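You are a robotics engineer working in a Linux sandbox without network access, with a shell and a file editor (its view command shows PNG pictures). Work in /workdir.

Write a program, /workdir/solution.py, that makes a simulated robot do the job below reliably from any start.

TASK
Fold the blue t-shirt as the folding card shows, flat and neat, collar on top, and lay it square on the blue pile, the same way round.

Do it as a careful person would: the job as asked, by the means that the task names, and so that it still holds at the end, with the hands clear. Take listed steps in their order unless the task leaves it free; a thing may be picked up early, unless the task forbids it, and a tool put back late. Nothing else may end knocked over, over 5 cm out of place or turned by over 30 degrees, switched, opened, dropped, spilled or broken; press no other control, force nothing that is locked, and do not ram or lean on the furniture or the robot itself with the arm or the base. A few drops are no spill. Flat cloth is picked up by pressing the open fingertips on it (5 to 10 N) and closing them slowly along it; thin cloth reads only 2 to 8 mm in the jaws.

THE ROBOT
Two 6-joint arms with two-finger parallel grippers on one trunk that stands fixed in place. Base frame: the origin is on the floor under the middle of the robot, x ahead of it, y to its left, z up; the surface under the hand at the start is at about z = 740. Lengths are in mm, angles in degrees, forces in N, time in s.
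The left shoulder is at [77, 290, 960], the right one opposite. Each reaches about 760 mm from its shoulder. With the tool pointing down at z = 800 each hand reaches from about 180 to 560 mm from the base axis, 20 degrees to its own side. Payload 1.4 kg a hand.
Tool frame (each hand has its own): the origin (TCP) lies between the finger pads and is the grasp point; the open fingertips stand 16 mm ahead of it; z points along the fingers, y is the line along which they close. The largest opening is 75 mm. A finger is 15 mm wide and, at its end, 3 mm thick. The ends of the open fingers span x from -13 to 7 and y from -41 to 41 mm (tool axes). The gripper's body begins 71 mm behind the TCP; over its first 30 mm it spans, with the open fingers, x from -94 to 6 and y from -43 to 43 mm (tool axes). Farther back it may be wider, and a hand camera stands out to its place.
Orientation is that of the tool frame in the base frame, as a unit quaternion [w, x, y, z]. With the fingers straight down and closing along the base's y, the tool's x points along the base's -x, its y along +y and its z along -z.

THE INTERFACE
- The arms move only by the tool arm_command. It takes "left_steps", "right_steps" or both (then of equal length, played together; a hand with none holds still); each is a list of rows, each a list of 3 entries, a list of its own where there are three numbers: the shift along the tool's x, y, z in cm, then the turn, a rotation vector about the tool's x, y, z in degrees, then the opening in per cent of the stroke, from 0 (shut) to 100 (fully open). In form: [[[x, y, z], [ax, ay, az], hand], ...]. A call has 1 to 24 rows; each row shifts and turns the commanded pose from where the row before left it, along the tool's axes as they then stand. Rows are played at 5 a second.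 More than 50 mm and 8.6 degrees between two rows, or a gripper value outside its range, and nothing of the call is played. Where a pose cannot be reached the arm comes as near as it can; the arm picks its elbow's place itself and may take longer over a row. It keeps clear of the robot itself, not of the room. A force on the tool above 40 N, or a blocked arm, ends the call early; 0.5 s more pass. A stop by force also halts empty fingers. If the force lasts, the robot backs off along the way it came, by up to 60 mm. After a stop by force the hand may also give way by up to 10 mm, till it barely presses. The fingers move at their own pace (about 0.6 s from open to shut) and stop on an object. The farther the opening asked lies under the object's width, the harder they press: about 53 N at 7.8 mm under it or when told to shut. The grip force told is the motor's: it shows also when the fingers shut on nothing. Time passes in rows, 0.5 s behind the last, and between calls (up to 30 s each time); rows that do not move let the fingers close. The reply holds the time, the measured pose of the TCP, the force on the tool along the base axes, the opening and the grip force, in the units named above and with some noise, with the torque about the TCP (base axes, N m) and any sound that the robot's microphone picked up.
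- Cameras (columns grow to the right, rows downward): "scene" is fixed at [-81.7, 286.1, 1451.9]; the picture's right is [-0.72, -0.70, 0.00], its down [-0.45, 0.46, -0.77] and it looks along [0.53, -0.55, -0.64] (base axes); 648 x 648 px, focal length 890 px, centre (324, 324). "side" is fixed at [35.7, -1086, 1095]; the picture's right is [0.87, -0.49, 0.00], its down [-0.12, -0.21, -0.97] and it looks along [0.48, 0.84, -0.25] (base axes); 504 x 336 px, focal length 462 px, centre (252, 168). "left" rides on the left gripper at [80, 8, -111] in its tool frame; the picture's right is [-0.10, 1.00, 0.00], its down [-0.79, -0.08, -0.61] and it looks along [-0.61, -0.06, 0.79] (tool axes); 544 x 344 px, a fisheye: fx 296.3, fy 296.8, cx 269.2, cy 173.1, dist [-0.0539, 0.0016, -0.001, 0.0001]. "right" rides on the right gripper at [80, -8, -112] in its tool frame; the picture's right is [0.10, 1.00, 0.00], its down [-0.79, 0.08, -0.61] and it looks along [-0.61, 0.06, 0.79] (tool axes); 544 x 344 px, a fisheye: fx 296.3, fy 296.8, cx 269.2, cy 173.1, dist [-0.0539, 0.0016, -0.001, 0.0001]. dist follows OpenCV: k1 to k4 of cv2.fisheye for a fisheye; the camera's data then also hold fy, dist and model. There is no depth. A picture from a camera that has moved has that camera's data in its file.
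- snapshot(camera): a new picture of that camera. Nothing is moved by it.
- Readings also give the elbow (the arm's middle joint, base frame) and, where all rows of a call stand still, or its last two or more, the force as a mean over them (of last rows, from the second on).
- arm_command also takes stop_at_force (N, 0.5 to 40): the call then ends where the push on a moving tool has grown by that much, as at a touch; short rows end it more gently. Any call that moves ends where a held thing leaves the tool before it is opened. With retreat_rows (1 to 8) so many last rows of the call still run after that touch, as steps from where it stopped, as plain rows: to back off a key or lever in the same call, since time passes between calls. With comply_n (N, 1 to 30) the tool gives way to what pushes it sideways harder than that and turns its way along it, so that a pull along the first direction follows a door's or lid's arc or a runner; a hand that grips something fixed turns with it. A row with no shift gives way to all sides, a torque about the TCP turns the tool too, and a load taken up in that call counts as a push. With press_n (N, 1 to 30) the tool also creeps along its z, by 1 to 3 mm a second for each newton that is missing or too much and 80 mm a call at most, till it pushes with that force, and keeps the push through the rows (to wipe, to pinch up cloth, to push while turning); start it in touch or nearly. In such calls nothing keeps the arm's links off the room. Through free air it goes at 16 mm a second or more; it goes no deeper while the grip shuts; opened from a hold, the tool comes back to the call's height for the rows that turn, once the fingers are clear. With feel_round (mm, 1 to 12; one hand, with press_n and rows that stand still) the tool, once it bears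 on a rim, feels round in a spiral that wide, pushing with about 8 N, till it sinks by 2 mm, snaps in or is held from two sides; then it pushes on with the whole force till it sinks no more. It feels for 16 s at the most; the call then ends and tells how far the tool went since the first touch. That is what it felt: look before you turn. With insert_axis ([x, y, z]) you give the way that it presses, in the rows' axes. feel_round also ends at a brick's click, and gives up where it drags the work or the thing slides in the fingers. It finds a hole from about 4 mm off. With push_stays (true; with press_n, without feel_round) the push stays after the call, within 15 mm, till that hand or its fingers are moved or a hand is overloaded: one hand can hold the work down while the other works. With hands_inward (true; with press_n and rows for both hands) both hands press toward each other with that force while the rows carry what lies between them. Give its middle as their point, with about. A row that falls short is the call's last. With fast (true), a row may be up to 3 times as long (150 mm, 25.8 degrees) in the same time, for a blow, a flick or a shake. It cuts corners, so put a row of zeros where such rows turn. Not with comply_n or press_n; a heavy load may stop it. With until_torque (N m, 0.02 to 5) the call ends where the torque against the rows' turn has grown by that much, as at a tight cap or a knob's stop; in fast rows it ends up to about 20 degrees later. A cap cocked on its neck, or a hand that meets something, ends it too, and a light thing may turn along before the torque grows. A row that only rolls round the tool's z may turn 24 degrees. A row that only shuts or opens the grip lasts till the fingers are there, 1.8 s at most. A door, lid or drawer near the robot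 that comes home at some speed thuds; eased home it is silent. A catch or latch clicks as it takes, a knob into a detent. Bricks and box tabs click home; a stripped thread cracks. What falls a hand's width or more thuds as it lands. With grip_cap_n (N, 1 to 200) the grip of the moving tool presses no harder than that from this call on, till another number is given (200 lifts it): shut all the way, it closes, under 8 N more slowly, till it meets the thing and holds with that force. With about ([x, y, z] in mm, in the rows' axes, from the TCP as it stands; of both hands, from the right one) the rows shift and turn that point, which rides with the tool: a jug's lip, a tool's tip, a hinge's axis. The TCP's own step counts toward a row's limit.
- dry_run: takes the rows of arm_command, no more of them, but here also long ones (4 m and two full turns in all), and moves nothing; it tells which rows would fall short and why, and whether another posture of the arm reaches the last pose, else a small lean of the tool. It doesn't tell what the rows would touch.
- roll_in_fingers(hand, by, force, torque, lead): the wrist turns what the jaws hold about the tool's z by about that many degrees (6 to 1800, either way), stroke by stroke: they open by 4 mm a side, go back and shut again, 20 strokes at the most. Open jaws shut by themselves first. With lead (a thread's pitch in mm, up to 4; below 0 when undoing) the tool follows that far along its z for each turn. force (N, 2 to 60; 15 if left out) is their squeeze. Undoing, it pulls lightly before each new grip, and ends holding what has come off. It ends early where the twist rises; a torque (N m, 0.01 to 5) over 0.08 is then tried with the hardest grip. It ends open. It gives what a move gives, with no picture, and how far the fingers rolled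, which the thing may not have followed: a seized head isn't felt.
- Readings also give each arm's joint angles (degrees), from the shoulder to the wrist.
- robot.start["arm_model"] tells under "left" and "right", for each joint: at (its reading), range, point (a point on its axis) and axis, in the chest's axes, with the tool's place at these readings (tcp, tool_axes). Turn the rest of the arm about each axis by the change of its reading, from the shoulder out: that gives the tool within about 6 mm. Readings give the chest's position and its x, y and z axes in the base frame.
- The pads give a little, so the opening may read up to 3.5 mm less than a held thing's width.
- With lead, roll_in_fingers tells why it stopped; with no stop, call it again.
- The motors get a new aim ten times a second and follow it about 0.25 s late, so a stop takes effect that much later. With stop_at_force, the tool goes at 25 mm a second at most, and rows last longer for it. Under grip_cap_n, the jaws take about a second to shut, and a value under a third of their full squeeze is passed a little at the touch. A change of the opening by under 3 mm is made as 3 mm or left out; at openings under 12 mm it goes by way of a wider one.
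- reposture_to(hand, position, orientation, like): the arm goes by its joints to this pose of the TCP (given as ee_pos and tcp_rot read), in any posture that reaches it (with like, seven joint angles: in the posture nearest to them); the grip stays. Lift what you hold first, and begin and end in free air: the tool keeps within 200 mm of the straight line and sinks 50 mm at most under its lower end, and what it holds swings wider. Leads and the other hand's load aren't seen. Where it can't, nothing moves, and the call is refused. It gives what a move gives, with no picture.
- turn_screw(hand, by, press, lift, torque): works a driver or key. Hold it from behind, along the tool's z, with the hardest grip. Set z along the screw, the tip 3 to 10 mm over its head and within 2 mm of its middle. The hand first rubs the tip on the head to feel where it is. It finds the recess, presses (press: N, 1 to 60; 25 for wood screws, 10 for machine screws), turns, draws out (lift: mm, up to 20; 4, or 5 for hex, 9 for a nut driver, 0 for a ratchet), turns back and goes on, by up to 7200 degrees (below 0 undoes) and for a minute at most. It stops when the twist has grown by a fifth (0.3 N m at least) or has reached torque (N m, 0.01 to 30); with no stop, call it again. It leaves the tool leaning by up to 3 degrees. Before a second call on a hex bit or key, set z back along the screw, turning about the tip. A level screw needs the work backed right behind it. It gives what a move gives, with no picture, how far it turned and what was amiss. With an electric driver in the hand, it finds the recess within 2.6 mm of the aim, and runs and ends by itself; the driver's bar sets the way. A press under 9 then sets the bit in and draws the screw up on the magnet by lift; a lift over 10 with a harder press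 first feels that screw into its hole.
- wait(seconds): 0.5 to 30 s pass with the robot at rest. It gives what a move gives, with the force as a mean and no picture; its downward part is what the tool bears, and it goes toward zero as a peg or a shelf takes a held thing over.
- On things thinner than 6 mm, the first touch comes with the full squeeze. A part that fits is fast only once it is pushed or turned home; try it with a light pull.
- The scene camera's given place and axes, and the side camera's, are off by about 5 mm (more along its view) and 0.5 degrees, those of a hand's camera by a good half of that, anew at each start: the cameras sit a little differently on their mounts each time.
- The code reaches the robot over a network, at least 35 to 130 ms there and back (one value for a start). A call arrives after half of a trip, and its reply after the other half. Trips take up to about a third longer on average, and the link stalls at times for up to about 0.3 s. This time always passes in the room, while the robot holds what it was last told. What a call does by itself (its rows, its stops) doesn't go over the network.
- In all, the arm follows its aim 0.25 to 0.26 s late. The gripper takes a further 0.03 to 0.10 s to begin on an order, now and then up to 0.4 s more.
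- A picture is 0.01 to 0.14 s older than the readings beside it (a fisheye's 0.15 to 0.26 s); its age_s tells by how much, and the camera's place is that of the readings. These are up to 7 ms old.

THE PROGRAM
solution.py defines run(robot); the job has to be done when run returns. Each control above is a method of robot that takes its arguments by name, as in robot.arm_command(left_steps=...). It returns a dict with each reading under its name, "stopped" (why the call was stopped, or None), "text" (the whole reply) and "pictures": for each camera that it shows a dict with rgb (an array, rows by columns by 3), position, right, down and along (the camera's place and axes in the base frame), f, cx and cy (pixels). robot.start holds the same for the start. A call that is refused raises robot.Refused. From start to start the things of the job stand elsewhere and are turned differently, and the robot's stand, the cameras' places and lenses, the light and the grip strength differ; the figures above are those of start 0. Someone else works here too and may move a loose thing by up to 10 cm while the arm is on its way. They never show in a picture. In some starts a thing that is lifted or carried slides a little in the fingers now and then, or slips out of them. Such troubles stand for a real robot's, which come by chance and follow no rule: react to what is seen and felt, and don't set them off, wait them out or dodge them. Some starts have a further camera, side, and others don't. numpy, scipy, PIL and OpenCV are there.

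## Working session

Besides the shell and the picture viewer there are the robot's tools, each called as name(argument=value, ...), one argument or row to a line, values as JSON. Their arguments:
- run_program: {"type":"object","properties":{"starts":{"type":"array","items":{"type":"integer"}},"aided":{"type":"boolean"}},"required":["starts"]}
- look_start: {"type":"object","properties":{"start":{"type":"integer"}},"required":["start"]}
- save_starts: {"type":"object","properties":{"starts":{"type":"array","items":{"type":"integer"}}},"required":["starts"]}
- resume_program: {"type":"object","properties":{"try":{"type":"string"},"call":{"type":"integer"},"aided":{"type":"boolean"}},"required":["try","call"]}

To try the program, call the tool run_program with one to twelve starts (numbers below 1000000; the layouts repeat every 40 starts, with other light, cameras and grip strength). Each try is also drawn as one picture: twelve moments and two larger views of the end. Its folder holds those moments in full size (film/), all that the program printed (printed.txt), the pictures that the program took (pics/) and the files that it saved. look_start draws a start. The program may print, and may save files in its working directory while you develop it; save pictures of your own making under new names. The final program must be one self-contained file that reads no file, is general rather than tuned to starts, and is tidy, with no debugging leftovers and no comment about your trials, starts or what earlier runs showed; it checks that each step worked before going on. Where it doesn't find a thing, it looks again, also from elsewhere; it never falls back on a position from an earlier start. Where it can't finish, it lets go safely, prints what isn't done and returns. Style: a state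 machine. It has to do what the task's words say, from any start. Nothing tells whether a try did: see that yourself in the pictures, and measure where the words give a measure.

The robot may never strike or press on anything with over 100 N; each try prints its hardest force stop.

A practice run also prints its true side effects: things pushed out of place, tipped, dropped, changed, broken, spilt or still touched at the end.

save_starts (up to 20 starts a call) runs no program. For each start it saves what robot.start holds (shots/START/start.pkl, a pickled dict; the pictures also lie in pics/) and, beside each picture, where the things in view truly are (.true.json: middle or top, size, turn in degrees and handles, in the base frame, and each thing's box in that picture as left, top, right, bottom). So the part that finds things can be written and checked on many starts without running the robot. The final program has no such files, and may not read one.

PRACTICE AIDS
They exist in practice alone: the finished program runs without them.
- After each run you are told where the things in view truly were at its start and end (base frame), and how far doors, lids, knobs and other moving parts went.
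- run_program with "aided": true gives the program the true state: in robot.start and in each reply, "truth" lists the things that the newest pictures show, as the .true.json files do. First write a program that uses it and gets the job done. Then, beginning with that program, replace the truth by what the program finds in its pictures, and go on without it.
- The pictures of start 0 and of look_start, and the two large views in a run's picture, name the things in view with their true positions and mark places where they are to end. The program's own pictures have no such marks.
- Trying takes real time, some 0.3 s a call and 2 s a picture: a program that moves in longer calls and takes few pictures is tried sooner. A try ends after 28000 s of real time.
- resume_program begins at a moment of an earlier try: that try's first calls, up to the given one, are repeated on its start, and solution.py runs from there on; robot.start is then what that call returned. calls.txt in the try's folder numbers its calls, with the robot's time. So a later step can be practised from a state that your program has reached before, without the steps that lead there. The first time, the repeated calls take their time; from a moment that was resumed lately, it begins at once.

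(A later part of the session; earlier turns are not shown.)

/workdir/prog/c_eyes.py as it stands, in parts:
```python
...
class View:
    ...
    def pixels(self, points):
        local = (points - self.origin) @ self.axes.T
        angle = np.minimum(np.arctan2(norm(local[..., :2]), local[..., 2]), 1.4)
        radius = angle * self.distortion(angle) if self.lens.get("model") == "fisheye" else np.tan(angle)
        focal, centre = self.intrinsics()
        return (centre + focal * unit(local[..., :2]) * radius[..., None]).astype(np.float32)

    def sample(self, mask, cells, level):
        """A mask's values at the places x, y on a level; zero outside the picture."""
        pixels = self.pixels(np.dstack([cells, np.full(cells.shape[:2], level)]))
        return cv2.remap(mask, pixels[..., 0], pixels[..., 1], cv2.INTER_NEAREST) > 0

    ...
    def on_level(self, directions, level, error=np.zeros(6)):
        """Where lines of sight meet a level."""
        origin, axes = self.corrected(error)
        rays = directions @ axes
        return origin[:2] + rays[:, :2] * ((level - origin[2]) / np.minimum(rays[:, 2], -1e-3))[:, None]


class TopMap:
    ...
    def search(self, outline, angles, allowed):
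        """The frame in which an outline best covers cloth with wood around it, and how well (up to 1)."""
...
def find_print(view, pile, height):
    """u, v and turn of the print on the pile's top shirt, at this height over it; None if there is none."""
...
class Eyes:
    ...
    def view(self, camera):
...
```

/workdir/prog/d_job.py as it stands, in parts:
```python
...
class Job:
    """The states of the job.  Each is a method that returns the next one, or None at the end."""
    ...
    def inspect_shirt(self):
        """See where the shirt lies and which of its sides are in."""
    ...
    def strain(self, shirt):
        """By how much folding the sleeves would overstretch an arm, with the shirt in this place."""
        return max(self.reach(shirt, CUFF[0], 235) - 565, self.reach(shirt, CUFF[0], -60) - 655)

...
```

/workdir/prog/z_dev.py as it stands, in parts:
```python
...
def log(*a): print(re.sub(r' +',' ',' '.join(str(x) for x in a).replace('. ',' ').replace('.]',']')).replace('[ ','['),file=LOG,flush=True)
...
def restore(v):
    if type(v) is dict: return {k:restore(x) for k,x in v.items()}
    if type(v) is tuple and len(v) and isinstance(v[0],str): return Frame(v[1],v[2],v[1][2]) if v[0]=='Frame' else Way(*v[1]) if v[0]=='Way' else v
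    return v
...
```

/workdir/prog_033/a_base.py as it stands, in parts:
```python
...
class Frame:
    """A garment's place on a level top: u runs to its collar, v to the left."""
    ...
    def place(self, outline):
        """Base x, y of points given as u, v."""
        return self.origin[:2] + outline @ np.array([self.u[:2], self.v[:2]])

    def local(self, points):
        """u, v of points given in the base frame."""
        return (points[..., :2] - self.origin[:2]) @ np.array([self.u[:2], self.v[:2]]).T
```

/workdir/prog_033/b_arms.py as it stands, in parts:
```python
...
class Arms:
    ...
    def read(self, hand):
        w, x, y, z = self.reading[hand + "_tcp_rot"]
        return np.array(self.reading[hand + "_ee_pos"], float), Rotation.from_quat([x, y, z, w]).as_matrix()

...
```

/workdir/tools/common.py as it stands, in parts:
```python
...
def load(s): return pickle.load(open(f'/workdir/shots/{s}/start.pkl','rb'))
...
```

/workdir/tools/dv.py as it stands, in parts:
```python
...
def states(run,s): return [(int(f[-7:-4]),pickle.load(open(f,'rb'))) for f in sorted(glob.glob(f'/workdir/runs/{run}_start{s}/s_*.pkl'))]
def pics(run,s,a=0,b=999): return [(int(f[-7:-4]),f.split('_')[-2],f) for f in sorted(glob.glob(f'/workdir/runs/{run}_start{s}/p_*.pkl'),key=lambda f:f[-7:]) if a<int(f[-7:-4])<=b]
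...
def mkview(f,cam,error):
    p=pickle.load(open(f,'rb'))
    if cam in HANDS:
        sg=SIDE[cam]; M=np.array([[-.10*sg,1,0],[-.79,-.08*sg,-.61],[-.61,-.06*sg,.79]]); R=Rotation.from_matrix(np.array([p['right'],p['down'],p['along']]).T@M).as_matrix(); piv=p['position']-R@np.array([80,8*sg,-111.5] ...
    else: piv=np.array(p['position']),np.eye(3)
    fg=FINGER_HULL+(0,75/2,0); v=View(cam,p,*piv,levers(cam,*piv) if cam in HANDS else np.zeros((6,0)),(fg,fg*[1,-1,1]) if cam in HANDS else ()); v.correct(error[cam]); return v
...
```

```bash
cd /workdir; for s in 233 222; do echo == $s; grep -E '^==|^ shirt|T inspect|^ bundle|shift|^ !' runs/035_start$s/log.txt | cut -c1-200 | head -34; done; grep -h '^ !' runs/035_start2{10,20}/log.txt
```

```text
== 233
== survey call 0 t0 real0
 shirt [207.2 118.8] 11.3 () {} None
== draw_near call 8 t10 real53
== inspect_shirt call 15 t30 real242
 shirt [185 94.6] 6.1 () {1: array([92., 92]), -1: array([92., 92])} None
 T inspect_shirt own [[-7, -169, 3], [15, 163, 6], [333, 250, 3], [342, -253, 3]] neck [425, 0, 3] corners [[-7, -169], [342, -253], [333, 250], [15, 163]] top 18
== fold_side call 19 t33 real254
 shift right [0.7 4.6 0 ]
== inspect_shirt call 28 t53 real448
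 shirt [200.8 89.4] 9.6 (-1,) {1: array([92., 92]), -1: array([63.4, 74.9])} None
 T inspect_shirt own [[12, -61, 15], [3, 162, 6], [339, 247, 2], [359, 50, 27]] neck [428, -2, 3] corners [[-2, -66], [423, -82], [339, 247], [3, 162]] top 31
== fold_side call 32 t56 real473
 shift left [-3.7 0.3 0 ]
== inspect_shirt call 41 t75 real631
 shirt [196.8 120.3] 5.9 (1, -1) {1: array([91.2, 74.3]), -1: array([92.5, 79.4])} [52.2 123 ]
 T inspect_shirt own [[18, -91, 15], [50, 120, 6], [363, -65, 14], [365, 15, 10]] neck [429, -5, 3] corners [[3, -96], [431, -84], [415, 84], [50, 120]] top 33
== tuck_in call 45 t78 real641
== inspect_shirt call 53 t98 real745
 shirt [199.8 113.9] 5.7 (1, -1) {1: array([74.9, 80.1]), -1: array([85.3, 77.2])} None
 T inspect_shirt own [[15, -82, 13], [54, 19, 11], [361, -57, 14], [362, 23, 10]] neck [427, 4, 3] corners [[2, -88], [429, -76], [412, 93], [4, 59]] top 33
== make_room call 57 t100 real756
== inspect_shirt call 64 t120 real932
 shirt [241.5 94.5] 11.9 (1, -1) {1: array([81.4, 85.3]), -1: array([82.9, 73.5])} None
 T inspect_shirt own [[10, -76, 10], [49, 27, 11], [342, -52, 13], [346, 23, 11]] neck [409, 7, 3] corners [[-4, -84], [411, -73], [394, 94], [-1, 67]] top 33
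== fold_hem call 68 t124 real944
 shift left [10.6 -11.6 0 ]
 shift right [-8.4 3.4 0 ]
== inspect_shirt call 80 t144 real1107
 shirt [243 91.3] 12.7 (1, -1) {1: array([82.9, 82.1]), -1: array([81.6, 78.2])} None
 T inspect_shirt own [[13, -70, 9], [40, 24, 20], [341, -53, 13], [345, 22, 11]] neck [408, 4, 3] corners [[-2, -79], [410, -75], [395, 92], [0, 69]] top 33
== fold_hem call 84 t149 real1121
 shift left [9.8 -14.2 0 ]
 shift right [-5.1 6.6 0 ]
== inspect_bundle call 98 t175 real1313
== 222
== survey call 0 t0 real0
 shirt [235.4 -37 ] 12.5 () {} None
== draw_near call 8 t11 real56
== fold_side call 8 t11 real56
 shift right [-4.3 6.8 0 ]
== inspect_shirt call 16 t32 real184
 shirt [239.7 -41.7] 13.0 () {1: array([92., 92]), -1: array([92., 92])} None
 T inspect_shirt own [[6, -170, 3], [10, 164, 3], [353, 246, 3], [351, -257, 2]] neck [440, -7, 3] corners [[6, -170], [351, -257], [353, 246], [10, 164]] top 10
== fold_side call 20 t35 real196
 shift right [0.6 8.6 0 ]
== inspect_shirt call 29 t56 real380
 shirt [252.7 -41.6] 12.8 (-1,) {1: array([92., 92]), -1: array([79.9, 80.2])} None
 T inspect_shirt own [[18, -74, 10], [8, 164, 3], [354, 246, 2], [360, 65, 14]] neck [440, -5, 3] corners [[9, -82], [434, -87], [354, 246], [8, 164]] top 28
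== fold_side call 33 t60 real392
 shift left [-11.9 3.7 0 ]
== inspect_shirt call 43 t81 real544
 shirt [255.4 -41.5] 11.7 (1, -1) {1: array([76.4, 92.9]), -1: array([76.7, 82.9])} None
 T inspect_shirt own [[19, -71, 10], [25, 62, 8], [368, -63, 21], [364, 49, 17]] neck [439, -4, 3] corners [[10, -79], [434, -86], [435, 85], [10, 72]] top 28
== fold_hem call 47 t84 real556
 shift left [-2.3 -11.2 0 ]
 shift right [-0.9 -3.2 0 ]
== inspect_bundle call 60 t109 real770
 bundle [550.5 21 ] 11.6 [220.5 173.2 175.8]
 T inspect_bundle own [[88, -58, 22], [79, 56, 27], [28, -71, 16], [26, 43, 13]] neck [103, -9, 3] corners [[-98, -87], [98, -92], [97, 78], [-96, 76]] top 46
== turn_bundle call 64 t114 real791
== inspect_bundle call 71 t131 real994
 bundle [397.4 -23.5] 13.7 [224.4 170.3 174.8]
 T inspect_bundle own [[88, -56, 21], [80, 56, 26], [27, -69, 17], [26, 45, 12]] neck [102, -7, 3] corners [[-98, -85], [98, -89], [96, 80], [-94, 78]] top 45
== turn_bundle call 75 t134 real1004
== inspect_bundle call 82 t151 real1205
 bundle [394 -32.7] 110.2 [221 173.8 176.8]
 T inspect_bundle own [[82, -56, 20], [70, 56, 26], [20, -70, 17], [16, 44, 13]] neck [94, -8, 3] corners [[-104, 77], [-107, -86], [89, -89], [88, 80]] top 43
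== turn_bundle call 86 t155 real1218
== inspect_bundle call 93 t170 real1394
 ! left hand out of reach, approached as far as the arm can: row 1 (row 1: the arm is stretched; short by 0.0 mm and 3.0 degrees)
 ! left hand out of reach, approached as far as the arm can: row 2 (row 2: the arm would meet the robot's body; short by 7.0 mm and 0.0 degrees)
 ! left hand out of reach, approached as far as the arm can: row 1 (row 1: the arm would meet the robot's body; short by 17.0 mm and 1.0 degrees)
 ! left hand out of reach, approached as far as the arm can: row 1 (row 1: the arm would meet the robot's body; short by 13.0 mm and 1.0 degrees)
```

```bash
cd /workdir; cat > tools/t43.py <<'E'
import sys; sys.path.insert(0,'/workdir/tools'); from dv import *
def print_points(view,pile,height):
    steps=np.arange(-120.0,121.0,1.5); cells=pile.place(np.stack(np.meshgrid(steps,steps),-1))
    cloth,white,shown=(view.sample(mask,cells,pile.origin[2]+height) for mask in (view.cloth,view.white,view.shown))
    shirt=cv2.morphologyEx(np.uint8(cloth&~white),cv2.MORPH_CLOSE,np.ones((15,15)))
    printed=white&(cv2.erode(shirt|~shown,np.ones((7,7)))>0)
    if printed.sum()<250: return None
    patch=cv2.connectedComponents(cv2.dilate(np.uint8(printed),np.ones((11,11))))[1]
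    return pile.local(cells[printed&(patch==np.bincount(patch[printed]).argmax())])
rows=[]
for run in sys.argv[1:]:
  for dname in sorted(glob.glob(f'/workdir/runs/{run}_start*')):
    s=dname.split('start')[-1]; st=states(run,s); fp=[i for i,x in enumerate(st) if x[1]['name']=='find_pile']
    idx=[i for i,x in enumerate(st) if x[1]['name']=='inspect_pile']
    if not idx: continue
    def views(i,tag):
        n,d=st[i]; err=restore(d['eyes'])['error']
        return [mkview(f,c,err) for _,c,f in pics(run,s,n,st[i+1][0] if i+1<len(st) else 999) if tag in f][:3]
    before=views(fp[-1],'find_pile')
    for k,i in enumerate(idx):
        P=restore(st[i][1]['job'])['pile']; after=views(i,'inspect_pile'); T=after[-1].lens['truth']
        if 2 not in T or 'shirt' not in T: continue
        B=Frame(T[2]['centre'],T[2]['yaw']+90); c=B.local(np.array(T['shirt']['corners'])); nk=B.local(np.array(T['shirt']['neck']))
        def rect(v,h):
            uu,vv=np.meshgrid(np.arange(150,-150,-1.5),np.arange(140,-140,-1.5),indexing='ij'); cells=P.place(np.dstack([uu,vv]))
            px=v.pixels(np.dstack([cells,np.full(uu.shape,P.origin[2]+h)])); return cv2.remap(v.lens['rgb'].copy(),px[...,0],px[...,1],cv2.INTER_LINEAR),v.sample(v.shown,cells,P.origin[2]+h)
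        rows.append(dict(id=f'{run}:{s}:{k}',corners=c,neck=nk,own=B.local(np.array(T['shirt']['own_corners'])),
            before=[(P.local(v.origin),v.origin[2]-802,P.local(v.on_level(v.rim,796)),find_print(v,P,0),print_points(v,P,0)) for v in before],
            after=[(P.local(v.origin),v.origin[2]-802,P.local(v.on_level(v.rim,796)),find_print(v,P,20),print_points(v,P,20),rect(v,8)) for v in after]))
pickle.dump(rows,open('/workdir/v/sil.pkl','wb')); print(len(rows))
E
python3 tools/t43.py 025 031 032 035
cat > tools/t44.py <<'E'
import pickle,numpy as np,cv2
rows=pickle.load(open('/workdir/v/sil.pkl','rb')); ims=[]
for r in rows:
    if r['id'] in ('035:209:1','035:219:1','035:219:2','035:206:2','032:27:1','035:210:1'):
        for a in r['after'][1:]:
            im=a[5][0][:,:,::-1].astype(np.float32); im=np.clip(im*min(2.5,205/np.percentile(im.max(2),85)),0,255).astype(np.uint8); im=cv2.resize(im,None,fx=1.5,fy=1.5,interpolation=cv2.INTER_CUBIC)
            cv2.drawMarker(im,(int(140-r['neck'][1]),int(150-r['neck'][0])),(0,0,255),cv2.MARKER_CROSS,7); cv2.putText(im,r['id']+' '+str(a[3].round()),(3,13),0,.4,(0,0,0),1); ims.append(im)
cv2.imwrite('/workdir/v/sil.png',np.vstack([np.hstack(ims[i:i+4]) for i in range(0,12,4)]))
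E
python3 tools/t44.py
```

```text
125
```

View /workdir/v/sil.png

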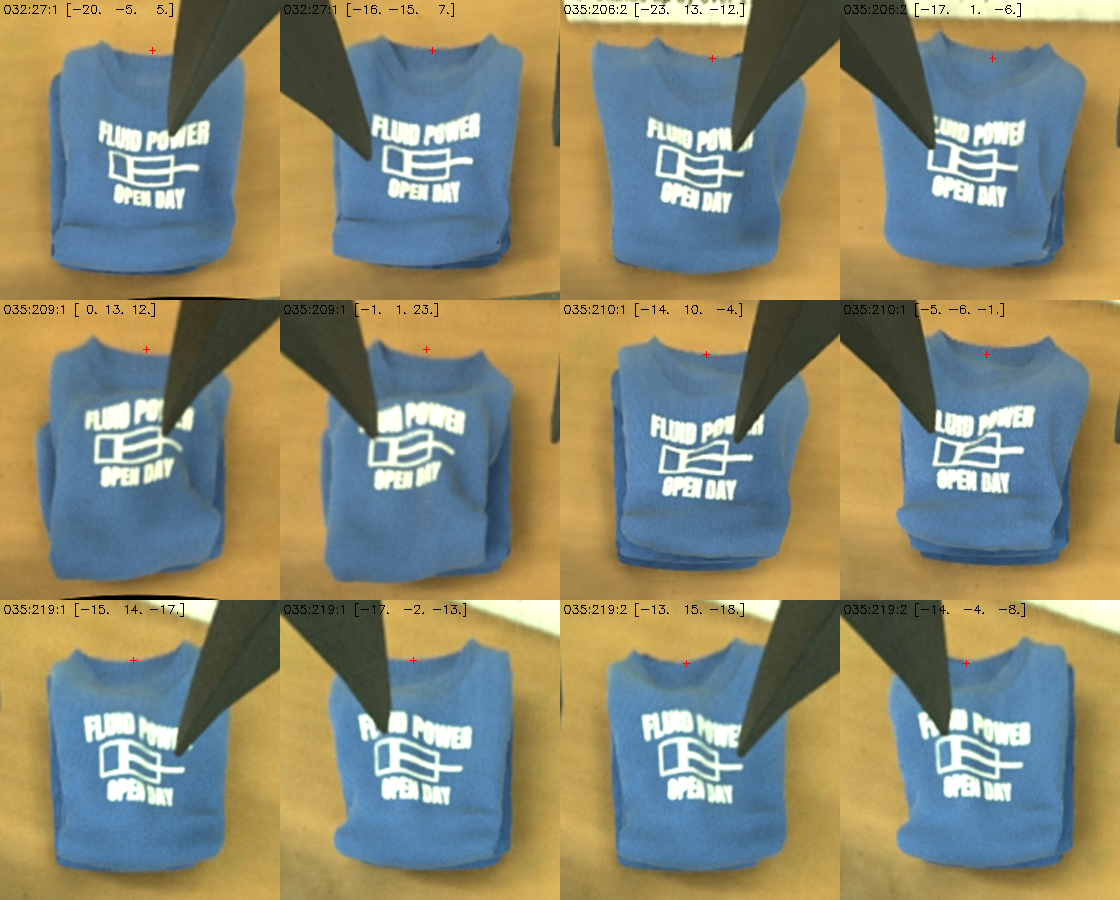

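```bash
cd /workdir; cat > tools/t45.py <<'E'
import pickle,numpy as np,sys,re
rows=pickle.load(open('/workdir/v/sil.pkl','rb')); np.set_printoptions(precision=2,suppress=True,linewidth=200)
def ext(p,side,a,b,pc=85):
    q=p[(p[:,0]>a)&(p[:,0]<b)&(p[:,1]*side>55)&(p[:,1]*side<150)][:,1]*side
    return np.percentile(q,pc) if len(q)>5 else np.nan
def corner(p,d):
    s=p@np.array(d); return p[s>s.max()-4].mean(0)
def quad(A):
    L,R=A[1][4],A[2][4]
    if L is None or R is None: return None
    return np.array([corner(L,(.7,1)),corner(R,(.7,-1)),corner(L,(-1,.7)),corner(R,(-1,-.7))])
D=[]
for r in rows:
    c=r['corners']; far=c[c[:,0]>0]; near=c[c[:,0]<0]; A,B=r['after'],r['before']; q=quad(A); q0=quad(B)
    if len(far)!=2 or q is None: continue
    if q0 is None: q0=np.full((4,2),np.nan)
    f=lambda X,i,sd,a,b:ext(X[i][2],sd,a,b); pr=(A[1][3]+A[2][3])/2
    D.append(dict(id=r['id'],neck=r['neck'][1],neck_u=r['neck'][0],sh=far[:,1].mean(),fold=near[:,1].mean(),fold_u=near[:,0].mean(),
      far=(f(A,1,1,35,92)-f(A,2,-1,35,92))/2,pu=pr[0],pv=pr[1],pa=pr[2],tv=q[:2,1].mean(),bv=q[2:,1].mean(),tu=q[:2,0].mean(),bu=q[2:,0].mean(),
      ta=q[1,0]-q[0,0],ba=q[3,0]-q[2,0],tw=q[0,1]-q[1,1],bw=q[2,1]-q[3,1],tv0=q0[:2,1].mean(),bv0=q0[2:,1].mean(),tu0=q0[:2,0].mean(),bu0=q0[2:,0].mean(),tw0=q0[0,1]-q0[1,1]))
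def reg(y,xs,show=0):
    X=np.array([[eval(x,d.copy()) for x in xs]+[1] for d in D]); Y=np.array([eval(y,d.copy()) for d in D]); ok=np.isfinite(X).all(1)
    w=np.ones(ok.sum())
    for _ in range(5):
        b=np.linalg.lstsq(X[ok]*w[:,None],Y[ok]*w,rcond=None)[0]; e=Y[ok]-X[ok]@b; w=1/np.sqrt(1+(e/8)**2)
    print(y,xs,b,'n',ok.sum(),'sd y %.1f res %.1f mad %.1f'%(Y[ok].std(),e.std(),1.48*np.median(abs(e))))
    if show: print([(d['id'],round(x)) for d,x in zip(np.array(D)[ok],e) if abs(x)>show])
if __name__=='__main__':
  for y in('neck','sh','(neck+sh)/2'):
    for xs in(['pv','pa','far'],['tv'],['tv','bv'],['tv','bv','ta'],['tv','bv','far'],['tv','bv','ta','far'],['tv','bv','ta','far','tv0','bv0']): reg(y,xs)
  reg('(neck+sh)/2',['tv','bv','ta','far'],9)
  for xs in(['bv'],['tv','bv'],['tv','bv','ba']): reg('fold',xs)
  for y in('neck_u','fold_u'):
    for xs in(['pu'],['tu'],['tu','bu'],['tu','bu','tu0']): reg(y,xs)
  for k in 'tv bv tu bu tw bw tv0 bv0 tu0 bu0 tw0'.split(): v=np.array([d[k] for d in D]); print(k,np.nanpercentile(v,(2,16,50,84,98)).round())
E
python3 tools/t45.py
```

```text
neck ['pv', 'pa', 'far'] [0.94 1.23 0.33 0.41] n 120 sd y 13.5 res 9.4 mad 6.1
neck ['tv'] [ 0.92 -4.58] n 121 sd y 13.8 res 10.8 mad 8.6
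neck ['tv', 'bv'] [ 1.41 -0.63 -2.46] n 121 sd y 13.8 res 10.6 mad 7.0
neck ['tv', 'bv', 'ta'] [ 1.49 -0.62  0.24 -2.35] n 121 sd y 13.8 res 9.9 mad 5.5
neck ['tv', 'bv', 'far'] [ 1.4  -0.63  0.05 -2.24] n 120 sd y 13.5 res 10.2 mad 7.0
neck ['tv', 'bv', 'ta', 'far'] [ 1.51 -0.63  0.23 -0.03 -2.37] n 120 sd y 13.5 res 9.7 mad 5.3
neck ['tv', 'bv', 'ta', 'far', 'tv0', 'bv0'] [ 1.44 -0.56  0.25  0.01  0.33 -0.4  -0.86] n 114 sd y 13.3 res 9.6 mad 5.5
sh ['pv', 'pa', 'far'] [0.29 0.49 1.23 2.01] n 120 sd y 12.8 res 7.8 mad 7.8
sh ['tv'] [ 0.77 -4.3 ] n 121 sd y 12.8 res 11.1 mad 13.1
sh ['tv', 'bv'] [ 1.11 -0.53 -3.1 ] n 121 sd y 12.8 res 11.0 mad 12.1
sh ['tv', 'bv', 'ta'] [ 1.08 -0.44  0.27 -2.93] n 121 sd y 12.8 res 10.3 mad 10.0
sh ['tv', 'bv', 'far'] [ 0.46 -0.31  1.21  0.8 ] n 120 sd y 12.8 res 8.0 mad 7.9
sh ['tv', 'bv', 'ta', 'far'] [ 0.5  -0.27  0.14  1.11  0.47] n 120 sd y 12.8 res 7.6 mad 7.0
sh ['tv', 'bv', 'ta', 'far', 'tv0', 'bv0'] [ 0.46 -0.2   0.17  1.13  0.35 -0.35  1.79] n 114 sd y 12.5 res 7.6 mad 6.9
(neck+sh)/2 ['pv', 'pa', 'far'] [0.56 0.84 0.81 1.48] n 120 sd y 11.8 res 7.5 mad 5.7
(neck+sh)/2 ['tv'] [ 0.81 -5.19] n 121 sd y 11.9 res 9.2 mad 8.5
(neck+sh)/2 ['tv', 'bv'] [ 1.14 -0.46 -3.46] n 121 sd y 11.9 res 9.0 mad 8.9
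(neck+sh)/2 ['tv', 'bv', 'ta'] [ 1.28 -0.53  0.26 -2.76] n 121 sd y 11.9 res 8.2 mad 6.9
(neck+sh)/2 ['tv', 'bv', 'far'] [ 0.8  -0.38  0.69 -0.97] n 120 sd y 11.8 res 8.0 mad 6.4
(neck+sh)/2 ['tv', 'bv', 'ta', 'far'] [ 0.92 -0.4   0.18  0.58 -0.92] n 120 sd y 11.8 res 7.5 mad 6.1
(neck+sh)/2 ['tv', 'bv', 'ta', 'far', 'tv0', 'bv0'] [ 0.83 -0.3   0.2   0.64  0.41 -0.58  1.16] n 114 sd y 11.5 res 7.4 mad 6.1
(neck+sh)/2 ['tv', 'bv', 'ta', 'far'] [ 0.92 -0.4   0.18  0.58 -0.92] n 120 sd y 11.8 res 7.5 mad 6.1
[('025:0:0', 14), ('025:25:0', -10), ('025:38:0', -12), ('031:1:3', -17), ('031:5:1', -17), ('031:5:3', -14), ('031:62:2', 9), ('031:72:0', 10), ('031:75:0', 14), ('031:75:1', 9), ('032:11:0', 13), ('032:11:1', 12), ('032:11:2', 11), ('032:13:3', 11), ('032:22:1', -19), ('032:22:2', -17), ('032:22:3', -17), ('032:26:0', -24), ('032:26:1', -11), ('032:26:2', -11), ('032:27:0', -10), ('032:9:1', -16), ('035:209:2', -10), ('035:219:3', 10), ('035:220:0', 10), ('035:220:1', 14), ('035:220:2', 17)]
fold ['bv'] [0.81 1.99] n 121 sd y 7.7 res 5.4 mad 6.2
fold ['tv', 'bv'] [-0.28  1.05  1.67] n 121 sd y 7.7 res 5.2 mad 5.4
fold ['tv', 'bv', 'ba'] [-0.05  0.8  -0.42  3.34] n 121 sd y 7.7 res 4.9 mad 5.3
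neck_u ['pu'] [  0.92 110.45] n 121 sd y 15.0 res 9.9 mad 8.6
neck_u ['tu'] [ 0.71 80.74] n 121 sd y 15.0 res 10.9 mad 9.3
neck_u ['tu', 'bu'] [  0.08   0.85 137.85] n 121 sd y 15.0 res 9.3 mad 7.9
neck_u ['tu', 'bu', 'tu0'] [  0.1    0.82  -0.15 135.9 ] n 115 sd y 15.2 res 9.2 mad 8.7
fold_u ['pu'] [  0.7  -98.19] n 121 sd y 16.8 res 14.2 mad 5.3
fold_u ['tu'] [   0.51 -119.98] n 121 sd y 16.8 res 14.6 mad 6.3
fold_u ['tu', 'bu'] [  0.14   0.53 -84.46] n 121 sd y 16.8 res 14.2 mad 5.5
fold_u ['tu', 'bu', 'tu0'] [  0.13   0.56  -0.06 -82.62] n 115 sd y 17.2 res 14.4 mad 5.9
tv [-14.  -6.   1.   9.  22.]
bv [-9. -4.  3. 10. 17.]
tu [-23.  -2.   9.  23.  29.]
bu [-90. -69. -59. -50. -40.]
tw [ 66.  88.  97. 102. 105.]
bw [51. 56. 59. 63. 65.]
tv0 [-15. -10.   1.   3.   5.]
bv0 [-5. -4.  4.  6.  9.]
tu0 [-30. -23.   7.   9.  12.]
bu0 [-64. -62. -52. -45. -42.]
tw0 [ 64.  69. 104. 105. 108.]
```

```bash
cd /workdir; cat > tools/t46.py <<'E'
import pickle,numpy as np,cv2
rows=pickle.load(open('/workdir/v/sil.pkl','rb')); ims=[]
def span(p): return np.ptp(p[:,0]) if p is not None else 0
for r in rows:
    for key in('before','after'):
        if key=='before' and not r['id'].endswith(':0'): continue
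        sp=[span(a[4]) for a in r[key][1:]]
        if min(sp)<66 and len(ims)<32:
            for a in r[key][1:]:
                im=np.full((140,140,3),255,np.uint8)
                if a[4] is not None:
                    for u,v in a[4]:
                        if abs(v)<69 and -100<u<39: im[int(40-u),int(70-v)]=0
                cv2.putText(im,r['id']+key[0],(3,135),0,.4,(0,0,255),1); ims.append(im)
while len(ims)%8: ims.append(ims[0]*0)
cv2.imwrite('/workdir/v/sil.png',np.vstack([np.hstack(ims[i:i+8]) for i in range(0,len(ims),8)]))
for key in('before','after'): print(key,np.percentile([span(a[4]) for r in rows for a in r[key][1:]],(2,5,10,20,50,90)))
E
python3 tools/t46.py
```

```text
before [ 0.  37.5 42.  45.  73.5 78. ]
after [46.5 73.5 75.  78.  82.5 90. ]
```

View /workdir/v/sil.png

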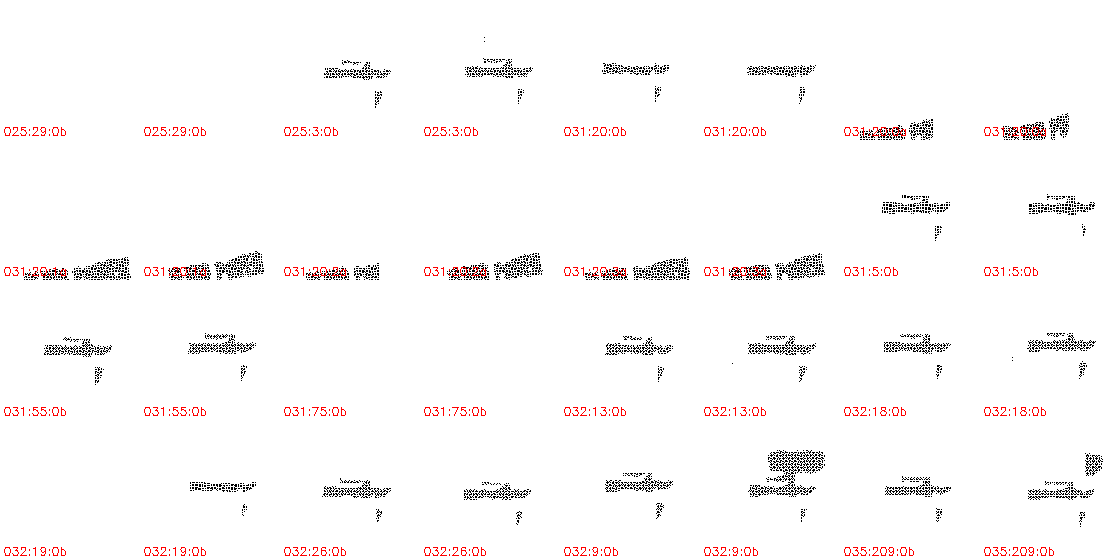

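```bash
cd /workdir; cat > tools/own.sh <<'E'
#!/bin/bash
# own.sh run starts... : hem corners, sleeve corners, neck at each look at the pile
cd /workdir; r=$1; shift; for s in "$@"; do echo "$r:$s"; grep -E 'T FINAL' runs/${r}_start$s/log.txt | sed 's/.*own //;s/, / /g;s/corners//' | cut -c1-170; done
E
chmod +x tools/own.sh; tools/own.sh 032 16 18 13; tools/own.sh 035 206 209 213 216 221 222 226
```

```text
032:16
[[51 32 6] [45 -20 24] [-24 61 10] [7 -51 34]] neck [62 13 12]  [[62 -62] [70 79] [-127 90] [-117 -56]] top 46
[[76 17 4] [73 -39 10] [3 47 11] [35 -66 25]] neck [94 -3 5]  [[90 -83] [97 65] [-95 79] [-94 -70]] top 42
[[77 18 5] [74 -39 9] [3 48 11] [36 -64 24]] neck [95 0 3]  [[92 -79] [98 67] [-96 80] [-92 -72]] top 42
032:18
[[65 49 9] [80 -52 7] [44 20 15] [33 -66 26]] neck [81 -20 7]  [[-115 -69] [60 -110] [83 80] [-111 69]] top 41
[[67 58 8] [88 -63 3] [49 30 6] [45 -56 20]] neck [93 -4 2]  [[-105 -71] [76 -101] [82 94] [-111 67]] top 41
032:13
[[51 41 6] [48 -53 16] [15 65 21] [62 -34 12]] neck [95 -17 2]  [[103 -72] [95 93] [-109 88] [-108 -62]] top 41
[[53 45 2] [54 -56 7] [14 66 20] [68 -24 7]] neck [101 -1 2]  [[95 -80] [95 97] [-109 88] [-107 -65]] top 43
[[52 47 2] [55 -57 4] [14 67 21] [71 -19 6]] neck [102 6 2]  [[103 -72] [93 102] [-109 86] [-106 -66]] top 40
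[[53 48 2] [56 -57 4] [15 68 21] [74 -16 6]] neck [104 10 2]  [[109 -68] [94 104] [-107 87] [-105 -66]] top 38
035:206
[[64 42 17] [43 -65 12] [37 21 22] [58 -52 3]] neck [80 -42 2]  [[49 -125] [95 75] [-102 78] [-130 -66]] top 37
[[62 63 16] [52 -50 5] [35 41 10] [74 -27 2]] neck [90 -15 2]  [[68 -104] [88 100] [-109 79] [-119 -69]] top 40
[[61 67 15] [52 -48 4] [34 43 10] [75 -24 2]] neck [92 -12 2]  [[70 -101] [86 104] [-110 79] [-118 -68]] top 41
035:209
[[24 66 2] [34 -2 13] [-16 64 13] [-1 -43 21]] neck [46 10 5]  [[-151 -51] [27 -84] [35 103] [-151 83]] top 36
[[35 72 2] [55 -1 2] [10 59 11] [35 -53 21]] neck [101 -6 2]  [[73 -88] [99 81] [-128 84] [-110 -60]] top 49
[[40 71 2] [57 -10 2] [18 53 10] [36 -61 23]] neck [97 -26 2]  [[71 -104] [107 60] [-117 87] [-109 -59]] top 48
035:213
[[42 51 21] [46 -29 15] [-4 69 18] [21 -26 33]] neck [55 28 2]  [[55 -70] [58 107] [-140 85] [-141 -66]] top 43
[[55 48 2] [49 -27 2] [24 68 13] [39 -36 26]] neck [92 9 2]  [[62 -87] [97 97] [-113 96] [-112 -66]] top 49
035:216
[[21 61 14] [22 -32 10] [13 57 18] [10 -50 25]] neck [60 7 2]  [[43 -93] [60 97] [-139 94] [-145 -57]] top 35
[[31 61 4] [26 -29 11] [33 57 6] [39 -51 18]] neck [93 5 3]  [[75 -92] [99 88] [-124 91] [-124 -63]] top 41
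035:221
[[53 47 7] [56 -62 15] [26 39 20] [6 -45 21]] neck [62 -2 6]  [[-134 -57] [47 -98] [57 94] [-129 88]] top 35
[[51 53 3] [59 -52 10] [31 46 23] [18 -42 18]] neck [70 5 2]  [[-115 -54] [66 -90] [78 92] [-116 93]] top 46
035:222
[[-2 53 2] [3 -45 2] [-39 74 12] [14 -24 16]] neck [78 -10 2]  [[80 -62] [76 78] [-136 103] [-160 -53]] top 40
[[-2 53 2] [1 -43 2] [-40 75 12] [23 -21 16]] neck [89 -5 2]  [[90 -63] [85 75] [-135 101] [-155 -59]] top 40
[[-2 53 2] [1 -43 2] [-40 75 12] [23 -21 16]] neck [89 -4 2]  [[91 -62] [86 76] [-135 101] [-154 -58]] top 40
[[-3 54 2] [1 -42 2] [-39 76 12] [24 -19 15]] neck [90 -2 2]  [[93 -60] [85 78] [-136 102] [-155 -58]] top 40
035:226
[[41 51 2] [29 -58 11] [43 27 6] [29 -69 26]] neck [84 -15 2]  [[62 -114] [91 77] [-106 84] [-122 -69]] top 40
[[38 57 3] [30 -54 2] [42 35 1] [35 -59 15]] neck [91 1 2]  [[-122 -69] [74 -99] [91 89] [-108 85]] top 43
```

```bash
cd /workdir; cat tools/rv.py | head -30; python3 - <<'E'
import subprocess,cv2,numpy as np
ims=[]
for k in ['inspect_shirt:0','inspect_shirt:1','inspect_shirt:2','inspect_shirt:3','inspect_shirt:5','inspect_bundle:0','inspect_bundle:-1']:
    subprocess.run(['python3','tools/rv.py','v/tmp.png','035','233',k]); ims.append(cv2.imread('v/tmp.png'))
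H=max(i.shape[0] for i in ims); cv2.imwrite('v/s233.png',np.hstack([np.pad(i,((0,H-i.shape[0]),(0,0),(0,0))) for i in ims]))
E
grep -E 'T inspect_bundle' runs/035_start233/log.txt | cut -c1-200
```

```text
# rv.py out run 'starts' state:k ... : rectified top views (left half from the left hand) in the job's frame
import sys; sys.path.insert(0,'/workdir/tools'); from t30 import *
out,run=sys.argv[1:3]; K=float(os.environ.get('K',.7)); rows=[]
for grp in sys.argv[3].split('/'):
  for a in sys.argv[4:]:
    name,k=a.split(':'); ims=[]
    for s in grp.split():
        try: vs,J=group(run,s,name,int(k))
        except IndexError: continue
        vs=[v for v in vs if v.camera in HANDS]; sh=name=='inspect_shirt'; F=J['shirt' if sh else 'bundle']; lev=TABLE+(8 if sh else 18); R=(470,-30) if sh else (140,-135)
        uu,vv=np.meshgrid(np.arange(*R,-1/K),np.arange(135,-135,-1/K),indexing='ij'); cells=F.place(np.dstack([uu,vv])); acc=[]
        for v in vs:
            px=v.pixels(np.dstack([cells,np.full(uu.shape,lev)])); im=cv2.remap(v.lens['rgb'][:,:,::-1].copy(),px[...,0],px[...,1],cv2.INTER_CUBIC).astype(np.float32)
            acc.append((np.clip(im*min(2.5,215/np.percentile(im.max(2),85)),0,255),v.sample(v.shown,cells,lev),F.local(v.origin)[1]))
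        acc.sort(key=lambda t:-t[2]); useL=np.where(acc[0][1]&acc[1][1],vv>0,acc[0][1]); im=np.ascontiguousarray(np.where(useL[...,None],acc[0][0],acc[1][0]).astype(np.uint8))
        T=vs[-1].lens['truth'].get('shirt')
        if T:
            q=F.local(np.array(T['own_corners']+[T['neck']]))
            for p in np.c_[(135-q[:,1])*K,(R[0]-q[:,0])*K].round().astype(int): cv2.drawMarker(im,tuple(map(int,p)),(0,0,255),cv2.MARKER_CROSS,5)
        cv2.putText(im,s,(3,13),0,.45,(0,0,0),1); ims.append(im)
    rows.append(ims)
grid(rows,out)
 T inspect_bundle own [[65, -66, 34], [38, 17, 44], [27, -70, 11], [40, 5, 11]] neck [100, -21, 3] corners [[-101, -93], [93, -99], [96, 67], [-118, 68]] top 56
 T inspect_bundle own [[69, -52, 32], [44, 37, 31], [31, -60, 11], [42, 15, 11]] neck [103, -9, 3] corners [[-99, -86], [100, -87], [96, 81], [-119, 75]] top 48
 T inspect_bundle own [[74, -40, 30], [48, 48, 29], [32, -54, 12], [42, 20, 13]] neck [104, -3, 3] corners [[-119, 81], [-101, -79], [100, -81], [96, 86]] top 44
 T inspect_bundle own [[78, -39, 29], [52, 43, 29], [33, -59, 12], [44, 17, 11]] neck [105, -7, 3] corners [[97, 82], [-117, 75], [-100, -86], [102, -85]] top 42
```

View /workdir/v/s233.png

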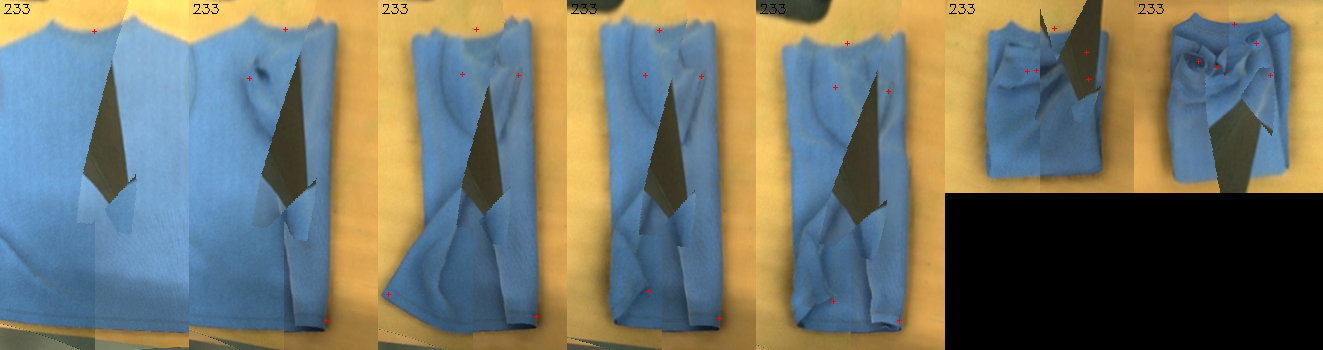

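```bash
cd /workdir; cat > tools/t47.py <<'E'
import sys; sys.path.insert(0,'/workdir/tools'); from dv import *
seen={}
for d in sorted(glob.glob('/workdir/runs/03[1-5]_start*'))+sorted(glob.glob('/workdir/runs/025_start*')):
    run,s=d.split('/')[-1].split('_start'); st=states(run,s)
    i=[k for k,x in enumerate(st) if x[1]['name']=='draw_near']
    if not i: continue
    i=i[0]; a=restore(st[i][1]['job'])['shirt']; b=restore(st[i+1][1]['job'])['shirt']
    j=Job.__new__(Job)
    if st[i+1][1]['name']=='inspect_shirt':
        c=restore(st[i+2][1]['job'])['shirt']; L=open(d+'/log.txt').read(); top=re.findall(r'T inspect_shirt.*top (\d+)',L)[0]
        print(int(s)%40,run,a.origin[:2].round(),round(a.angle),'strain',round(j.strain(a)),'goal',a.local(b.origin).round(),round(b.angle-a.angle),round(j.strain(b)),'got',a.local(c.origin).round(),round(c.angle-a.angle),round(j.strain(c)),'top',top,'tuck' if 'tuck_in' in L or re.search(r'\]\)\} \[',L) else '')
E
python3 tools/t47.py | sort -n
```

```text
1 031 [334. 158.] 1 strain 148 goal [-82. -98.] -4 11 got [-82. -99.] 0 21 top 9 
2 031 [334. 103.] -2 strain 104 goal [-69. -23.] 4 48 got [-70. -18.] 5 54 top 8 
5 031 [298.  69.] 7 strain 77 goal [-71.  -2.] -8 -4 got [-70.   1.] -4 8 top 9 
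6 035 [251.  24.] 11 strain 22 goal [-22.  -6.] -4 -8 got [-24.  -4.] -3 -7 top 7 
8 031 [278.  83.] 4 strain 64 goal [-53. -46.] 0 -6 got [-56. -49.] 1 -7 top 8 
12 032 [262.  49.] 2 strain 24 goal [-30.  -9.] 0 -6 got [-34.  -9.] 2 -3 top 8 
14 031 [293. -18.] 15 strain 68 goal [-43.  32.] -8 -7 got [-45.  34.] -7 -6 top 8 
15 031 [232. 169.] -5 strain 58 goal [ -9. -11.] -12 -5 got [-26. -10.] -5 13 top 24 tuck
21 035 [300.   0.] 5 strain 38 goal [-42. -16.] 0 -4 got [-43. -13.] -1 -10 top 14 
26 032 [205. 109.] 6 strain 35 goal [-22. -18.] -4 -5 got [-18. -15.] -2 6 top 8 
26 033 [199. 117.] 6 strain 36 goal [-22. -18.] -4 -5 got [-17. -15.] -2 6 top 8 
26 033 [201. 116.] 6 strain 37 goal [-22. -18.] -4 -4 got [-19. -15.] -2 5 top 8 
26 034 [201. 116.] 6 strain 36 goal [-22. -18.] -4 -5 got [-19. -15.] -1 9 top 7 
26 034 [202. 115.] 6 strain 37 goal [-22. -18.] -4 -4 got [-19. -15.] -2 7 top 8 
26 035 [201. 115.] 6 strain 36 goal [-22. -18.] -4 -5 got [-22. -17.] -2 2 top 9 
31 031 [295. 120.] 1 strain 94 goal [-52. -79.] 0 5 got [-56. -80.] 2 7 top 20 
32 031 [309.  39.] 8 strain 69 goal [-58.  18.] -8 9 got [-56.  15.] -8 8 top 10 
33 031 [211. 122.] 11 strain 64 goal [-37. -33.] -8 -9 got [-38. -29.] 0 16 top 15 tuck
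33 032 [210. 121.] 11 strain 63 goal [-37. -33.] -8 -10 got [-43. -37.] -5 -8 top 19 tuck
33 033 [208. 119.] 12 strain 61 goal [-28. -35.] -8 -6 got [-40. -38.] -2 0 top 8 
33 033 [211. 117.] 11 strain 61 goal [-28. -35.] -8 -5 got [-35. -37.] -4 0 top 21 tuck
33 034 [208. 122.] 11 strain 62 goal [-27. -35.] -8 -5 got [-38. -39.] -3 -1 top 20 
33 034 [211. 117.] 11 strain 61 goal [-35. -24.] -8 -6 got [-39. -28.] -5 -1 top 19 
33 035 [207. 119.] 11 strain 60 goal [-24. -16.] -12 -6 got [-27. -19.] -5 11 top 18 tuck
35 031 [317.  97.] -2 strain 88 goal [-68. -72.] 4 0 got [-70. -75.] 3 -6 top 8 
```

```bash
cd /workdir; for l in $(grep -l make_room runs/03[125]_start*/log.txt runs/025_start*/log.txt); do echo "$(echo $l | cut -d/ -f2) $(grep -E 'T inspect_shirt|== make_room' $l | grep -B1 -A1 make_room | grep -v -- '^--' | sed 's/.*neck/neck/;s/, / /g;s/corners//;s/==.*/>/' | tr '\n' ' ' | cut -c1-200)"; done
```

```text
031_start20 neck [416 4 3]  [[-9 -91] [418 -77] [409 82] [-14 76]] top 29 > neck [403 1 3]  [[-13 -91] [400 -82] [400 81] [-16 80]] top 29 
031_start33 neck [423 3 3]  [[-2 -106] [414 -88] [424 75] [-4 72]] top 29 > neck [406 3 3]  [[-8 -111] [398 -88] [409 75] [-11 75]] top 26 
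031_start55 neck [432 -11 3]  [[424 -100] [426 80] [10 67] [4 -111]] top 39 > neck [427 -15 3]  [[419 -105] [422 74] [8 70] [1 -112]] top 39 
032_start10 neck [429 -7 3]  [[0 -75] [422 -95] [426 74] [-4 88]] top 30 > neck [410 -13 3]  [[-5 -79] [401 -102] [410 70] [-8 87]] top 30 
032_start11 neck [430 2 3]  [[428 -78] [427 82] [-1 88] [6 -91]] top 27 > neck [419 1 3]  [[421 -78] [412 82] [-1 87] [1 -94]] top 26 
032_start26 neck [430 0 3]  [[1 -97] [422 -90] [423 86] [4 97]] top 30 > neck [414 -2 3]  [[-5 -96] [408 -92] [406 88] [-2 101]] top 29 
032_start33 neck [420 1 3]  [[-2 -97] [416 -91] [415 82] [7 81]] top 28 > neck [407 5 3]  [[-1 -104] [407 -87] [397 87] [5 82]] top 28 
032_start9 neck [436 -6 3]  [[432 -87] [434 72] [7 76] [8 -89]] top 28 > neck [429 -8 3]  [[425 -89] [427 73] [7 77] [6 -89]] top 28 
035_start209 neck [437 -2 3]  [[433 -82] [431 88] [6 61] [8 -71]] top 31 > neck [421 2 3]  [[422 -79] [409 93] [6 68] [2 -69]] top 28 
035_start210 neck [423 -19 3]  [[-3 -92] [423 -101] [412 71] [-10 39]] top 29 > neck [419 -11 3]  [[-3 -79] [416 -92] [410 81] [-10 54]] top 29 
035_start226 neck [435 -9 3]  [[5 -68] [428 -96] [429 83] [7 64]] top 29 > neck [415 -5 3]  [[0 -72] [413 -93] [403 87] [2 68]] top 29 
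035_start230 neck [434 4 3]  [[9 -67] [426 -94] [426 92] [4 72]] top 30 > neck [417 1 3]  [[5 -69] [405 -97] [410 91] [0 75]] top 30 
035_start233 neck [427 4 3]  [[2 -88] [429 -76] [412 93] [4 59]] top 33 > neck [409 7 3]  [[-4 -84] [411 -73] [394 94] [-1 67]] top 33 
025_start17 neck [438 -5 3]  [[9 -76] [437 -86] [432 77] [8 68]] top 35 > neck [423 -10 3]  [[5 -77] [418 -92] [422 72] [3 72]] top 32 
025_start24 neck [425 -7 3]  [[-6 -82] [423 -85] [423 76] [0 77]] top 30 > neck [413 -6 3]  [[-6 -84] [410 -86] [408 82] [-3 79]] top 29 
025_start28 neck [434 -3 3]  [[4 -93] [427 -91] [431 80] [10 84]] top 27 > neck [416 -1 3]  [[0 -94] [410 -90] [408 86] [6 85]] top 27 
025_start3 neck [441 -14 3]  [[11 -78] [438 -96] [439 68] [13 71]] top 30 > neck [419 -20 3]  [[6 -85] [415 -102] [412 67] [8 70]] top 30 
025_start34 neck [441 -5 3]  [[14 -81] [433 -92] [439 77] [11 72]] top 28 > neck [421 -5 3]  [[8 -83] [416 -93] [418 76] [6 73]] top 28 
025_start38 neck [426 10 3]  [[429 -82] [416 92] [20 103] [11 -109]] top 29 > neck [410 21 3]  [[8 -112] [419 -71] [392 101] [13 104]] top 30 
025_start4 neck [421 -6 3]  [[-7 -84] [423 -77] [417 76] [-8 82]] top 29 > neck [413 -11 3]  [[-7 -86] [413 -83] [411 70] [-9 80]] top 29 
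025_start7 neck [432 -17 3]  [[430 -96] [430 64] [3 69] [7 -80]] top 29 > neck [424 -19 3]  [[424 -99] [415 70] [4 69] [6 -83]] top 27 
```

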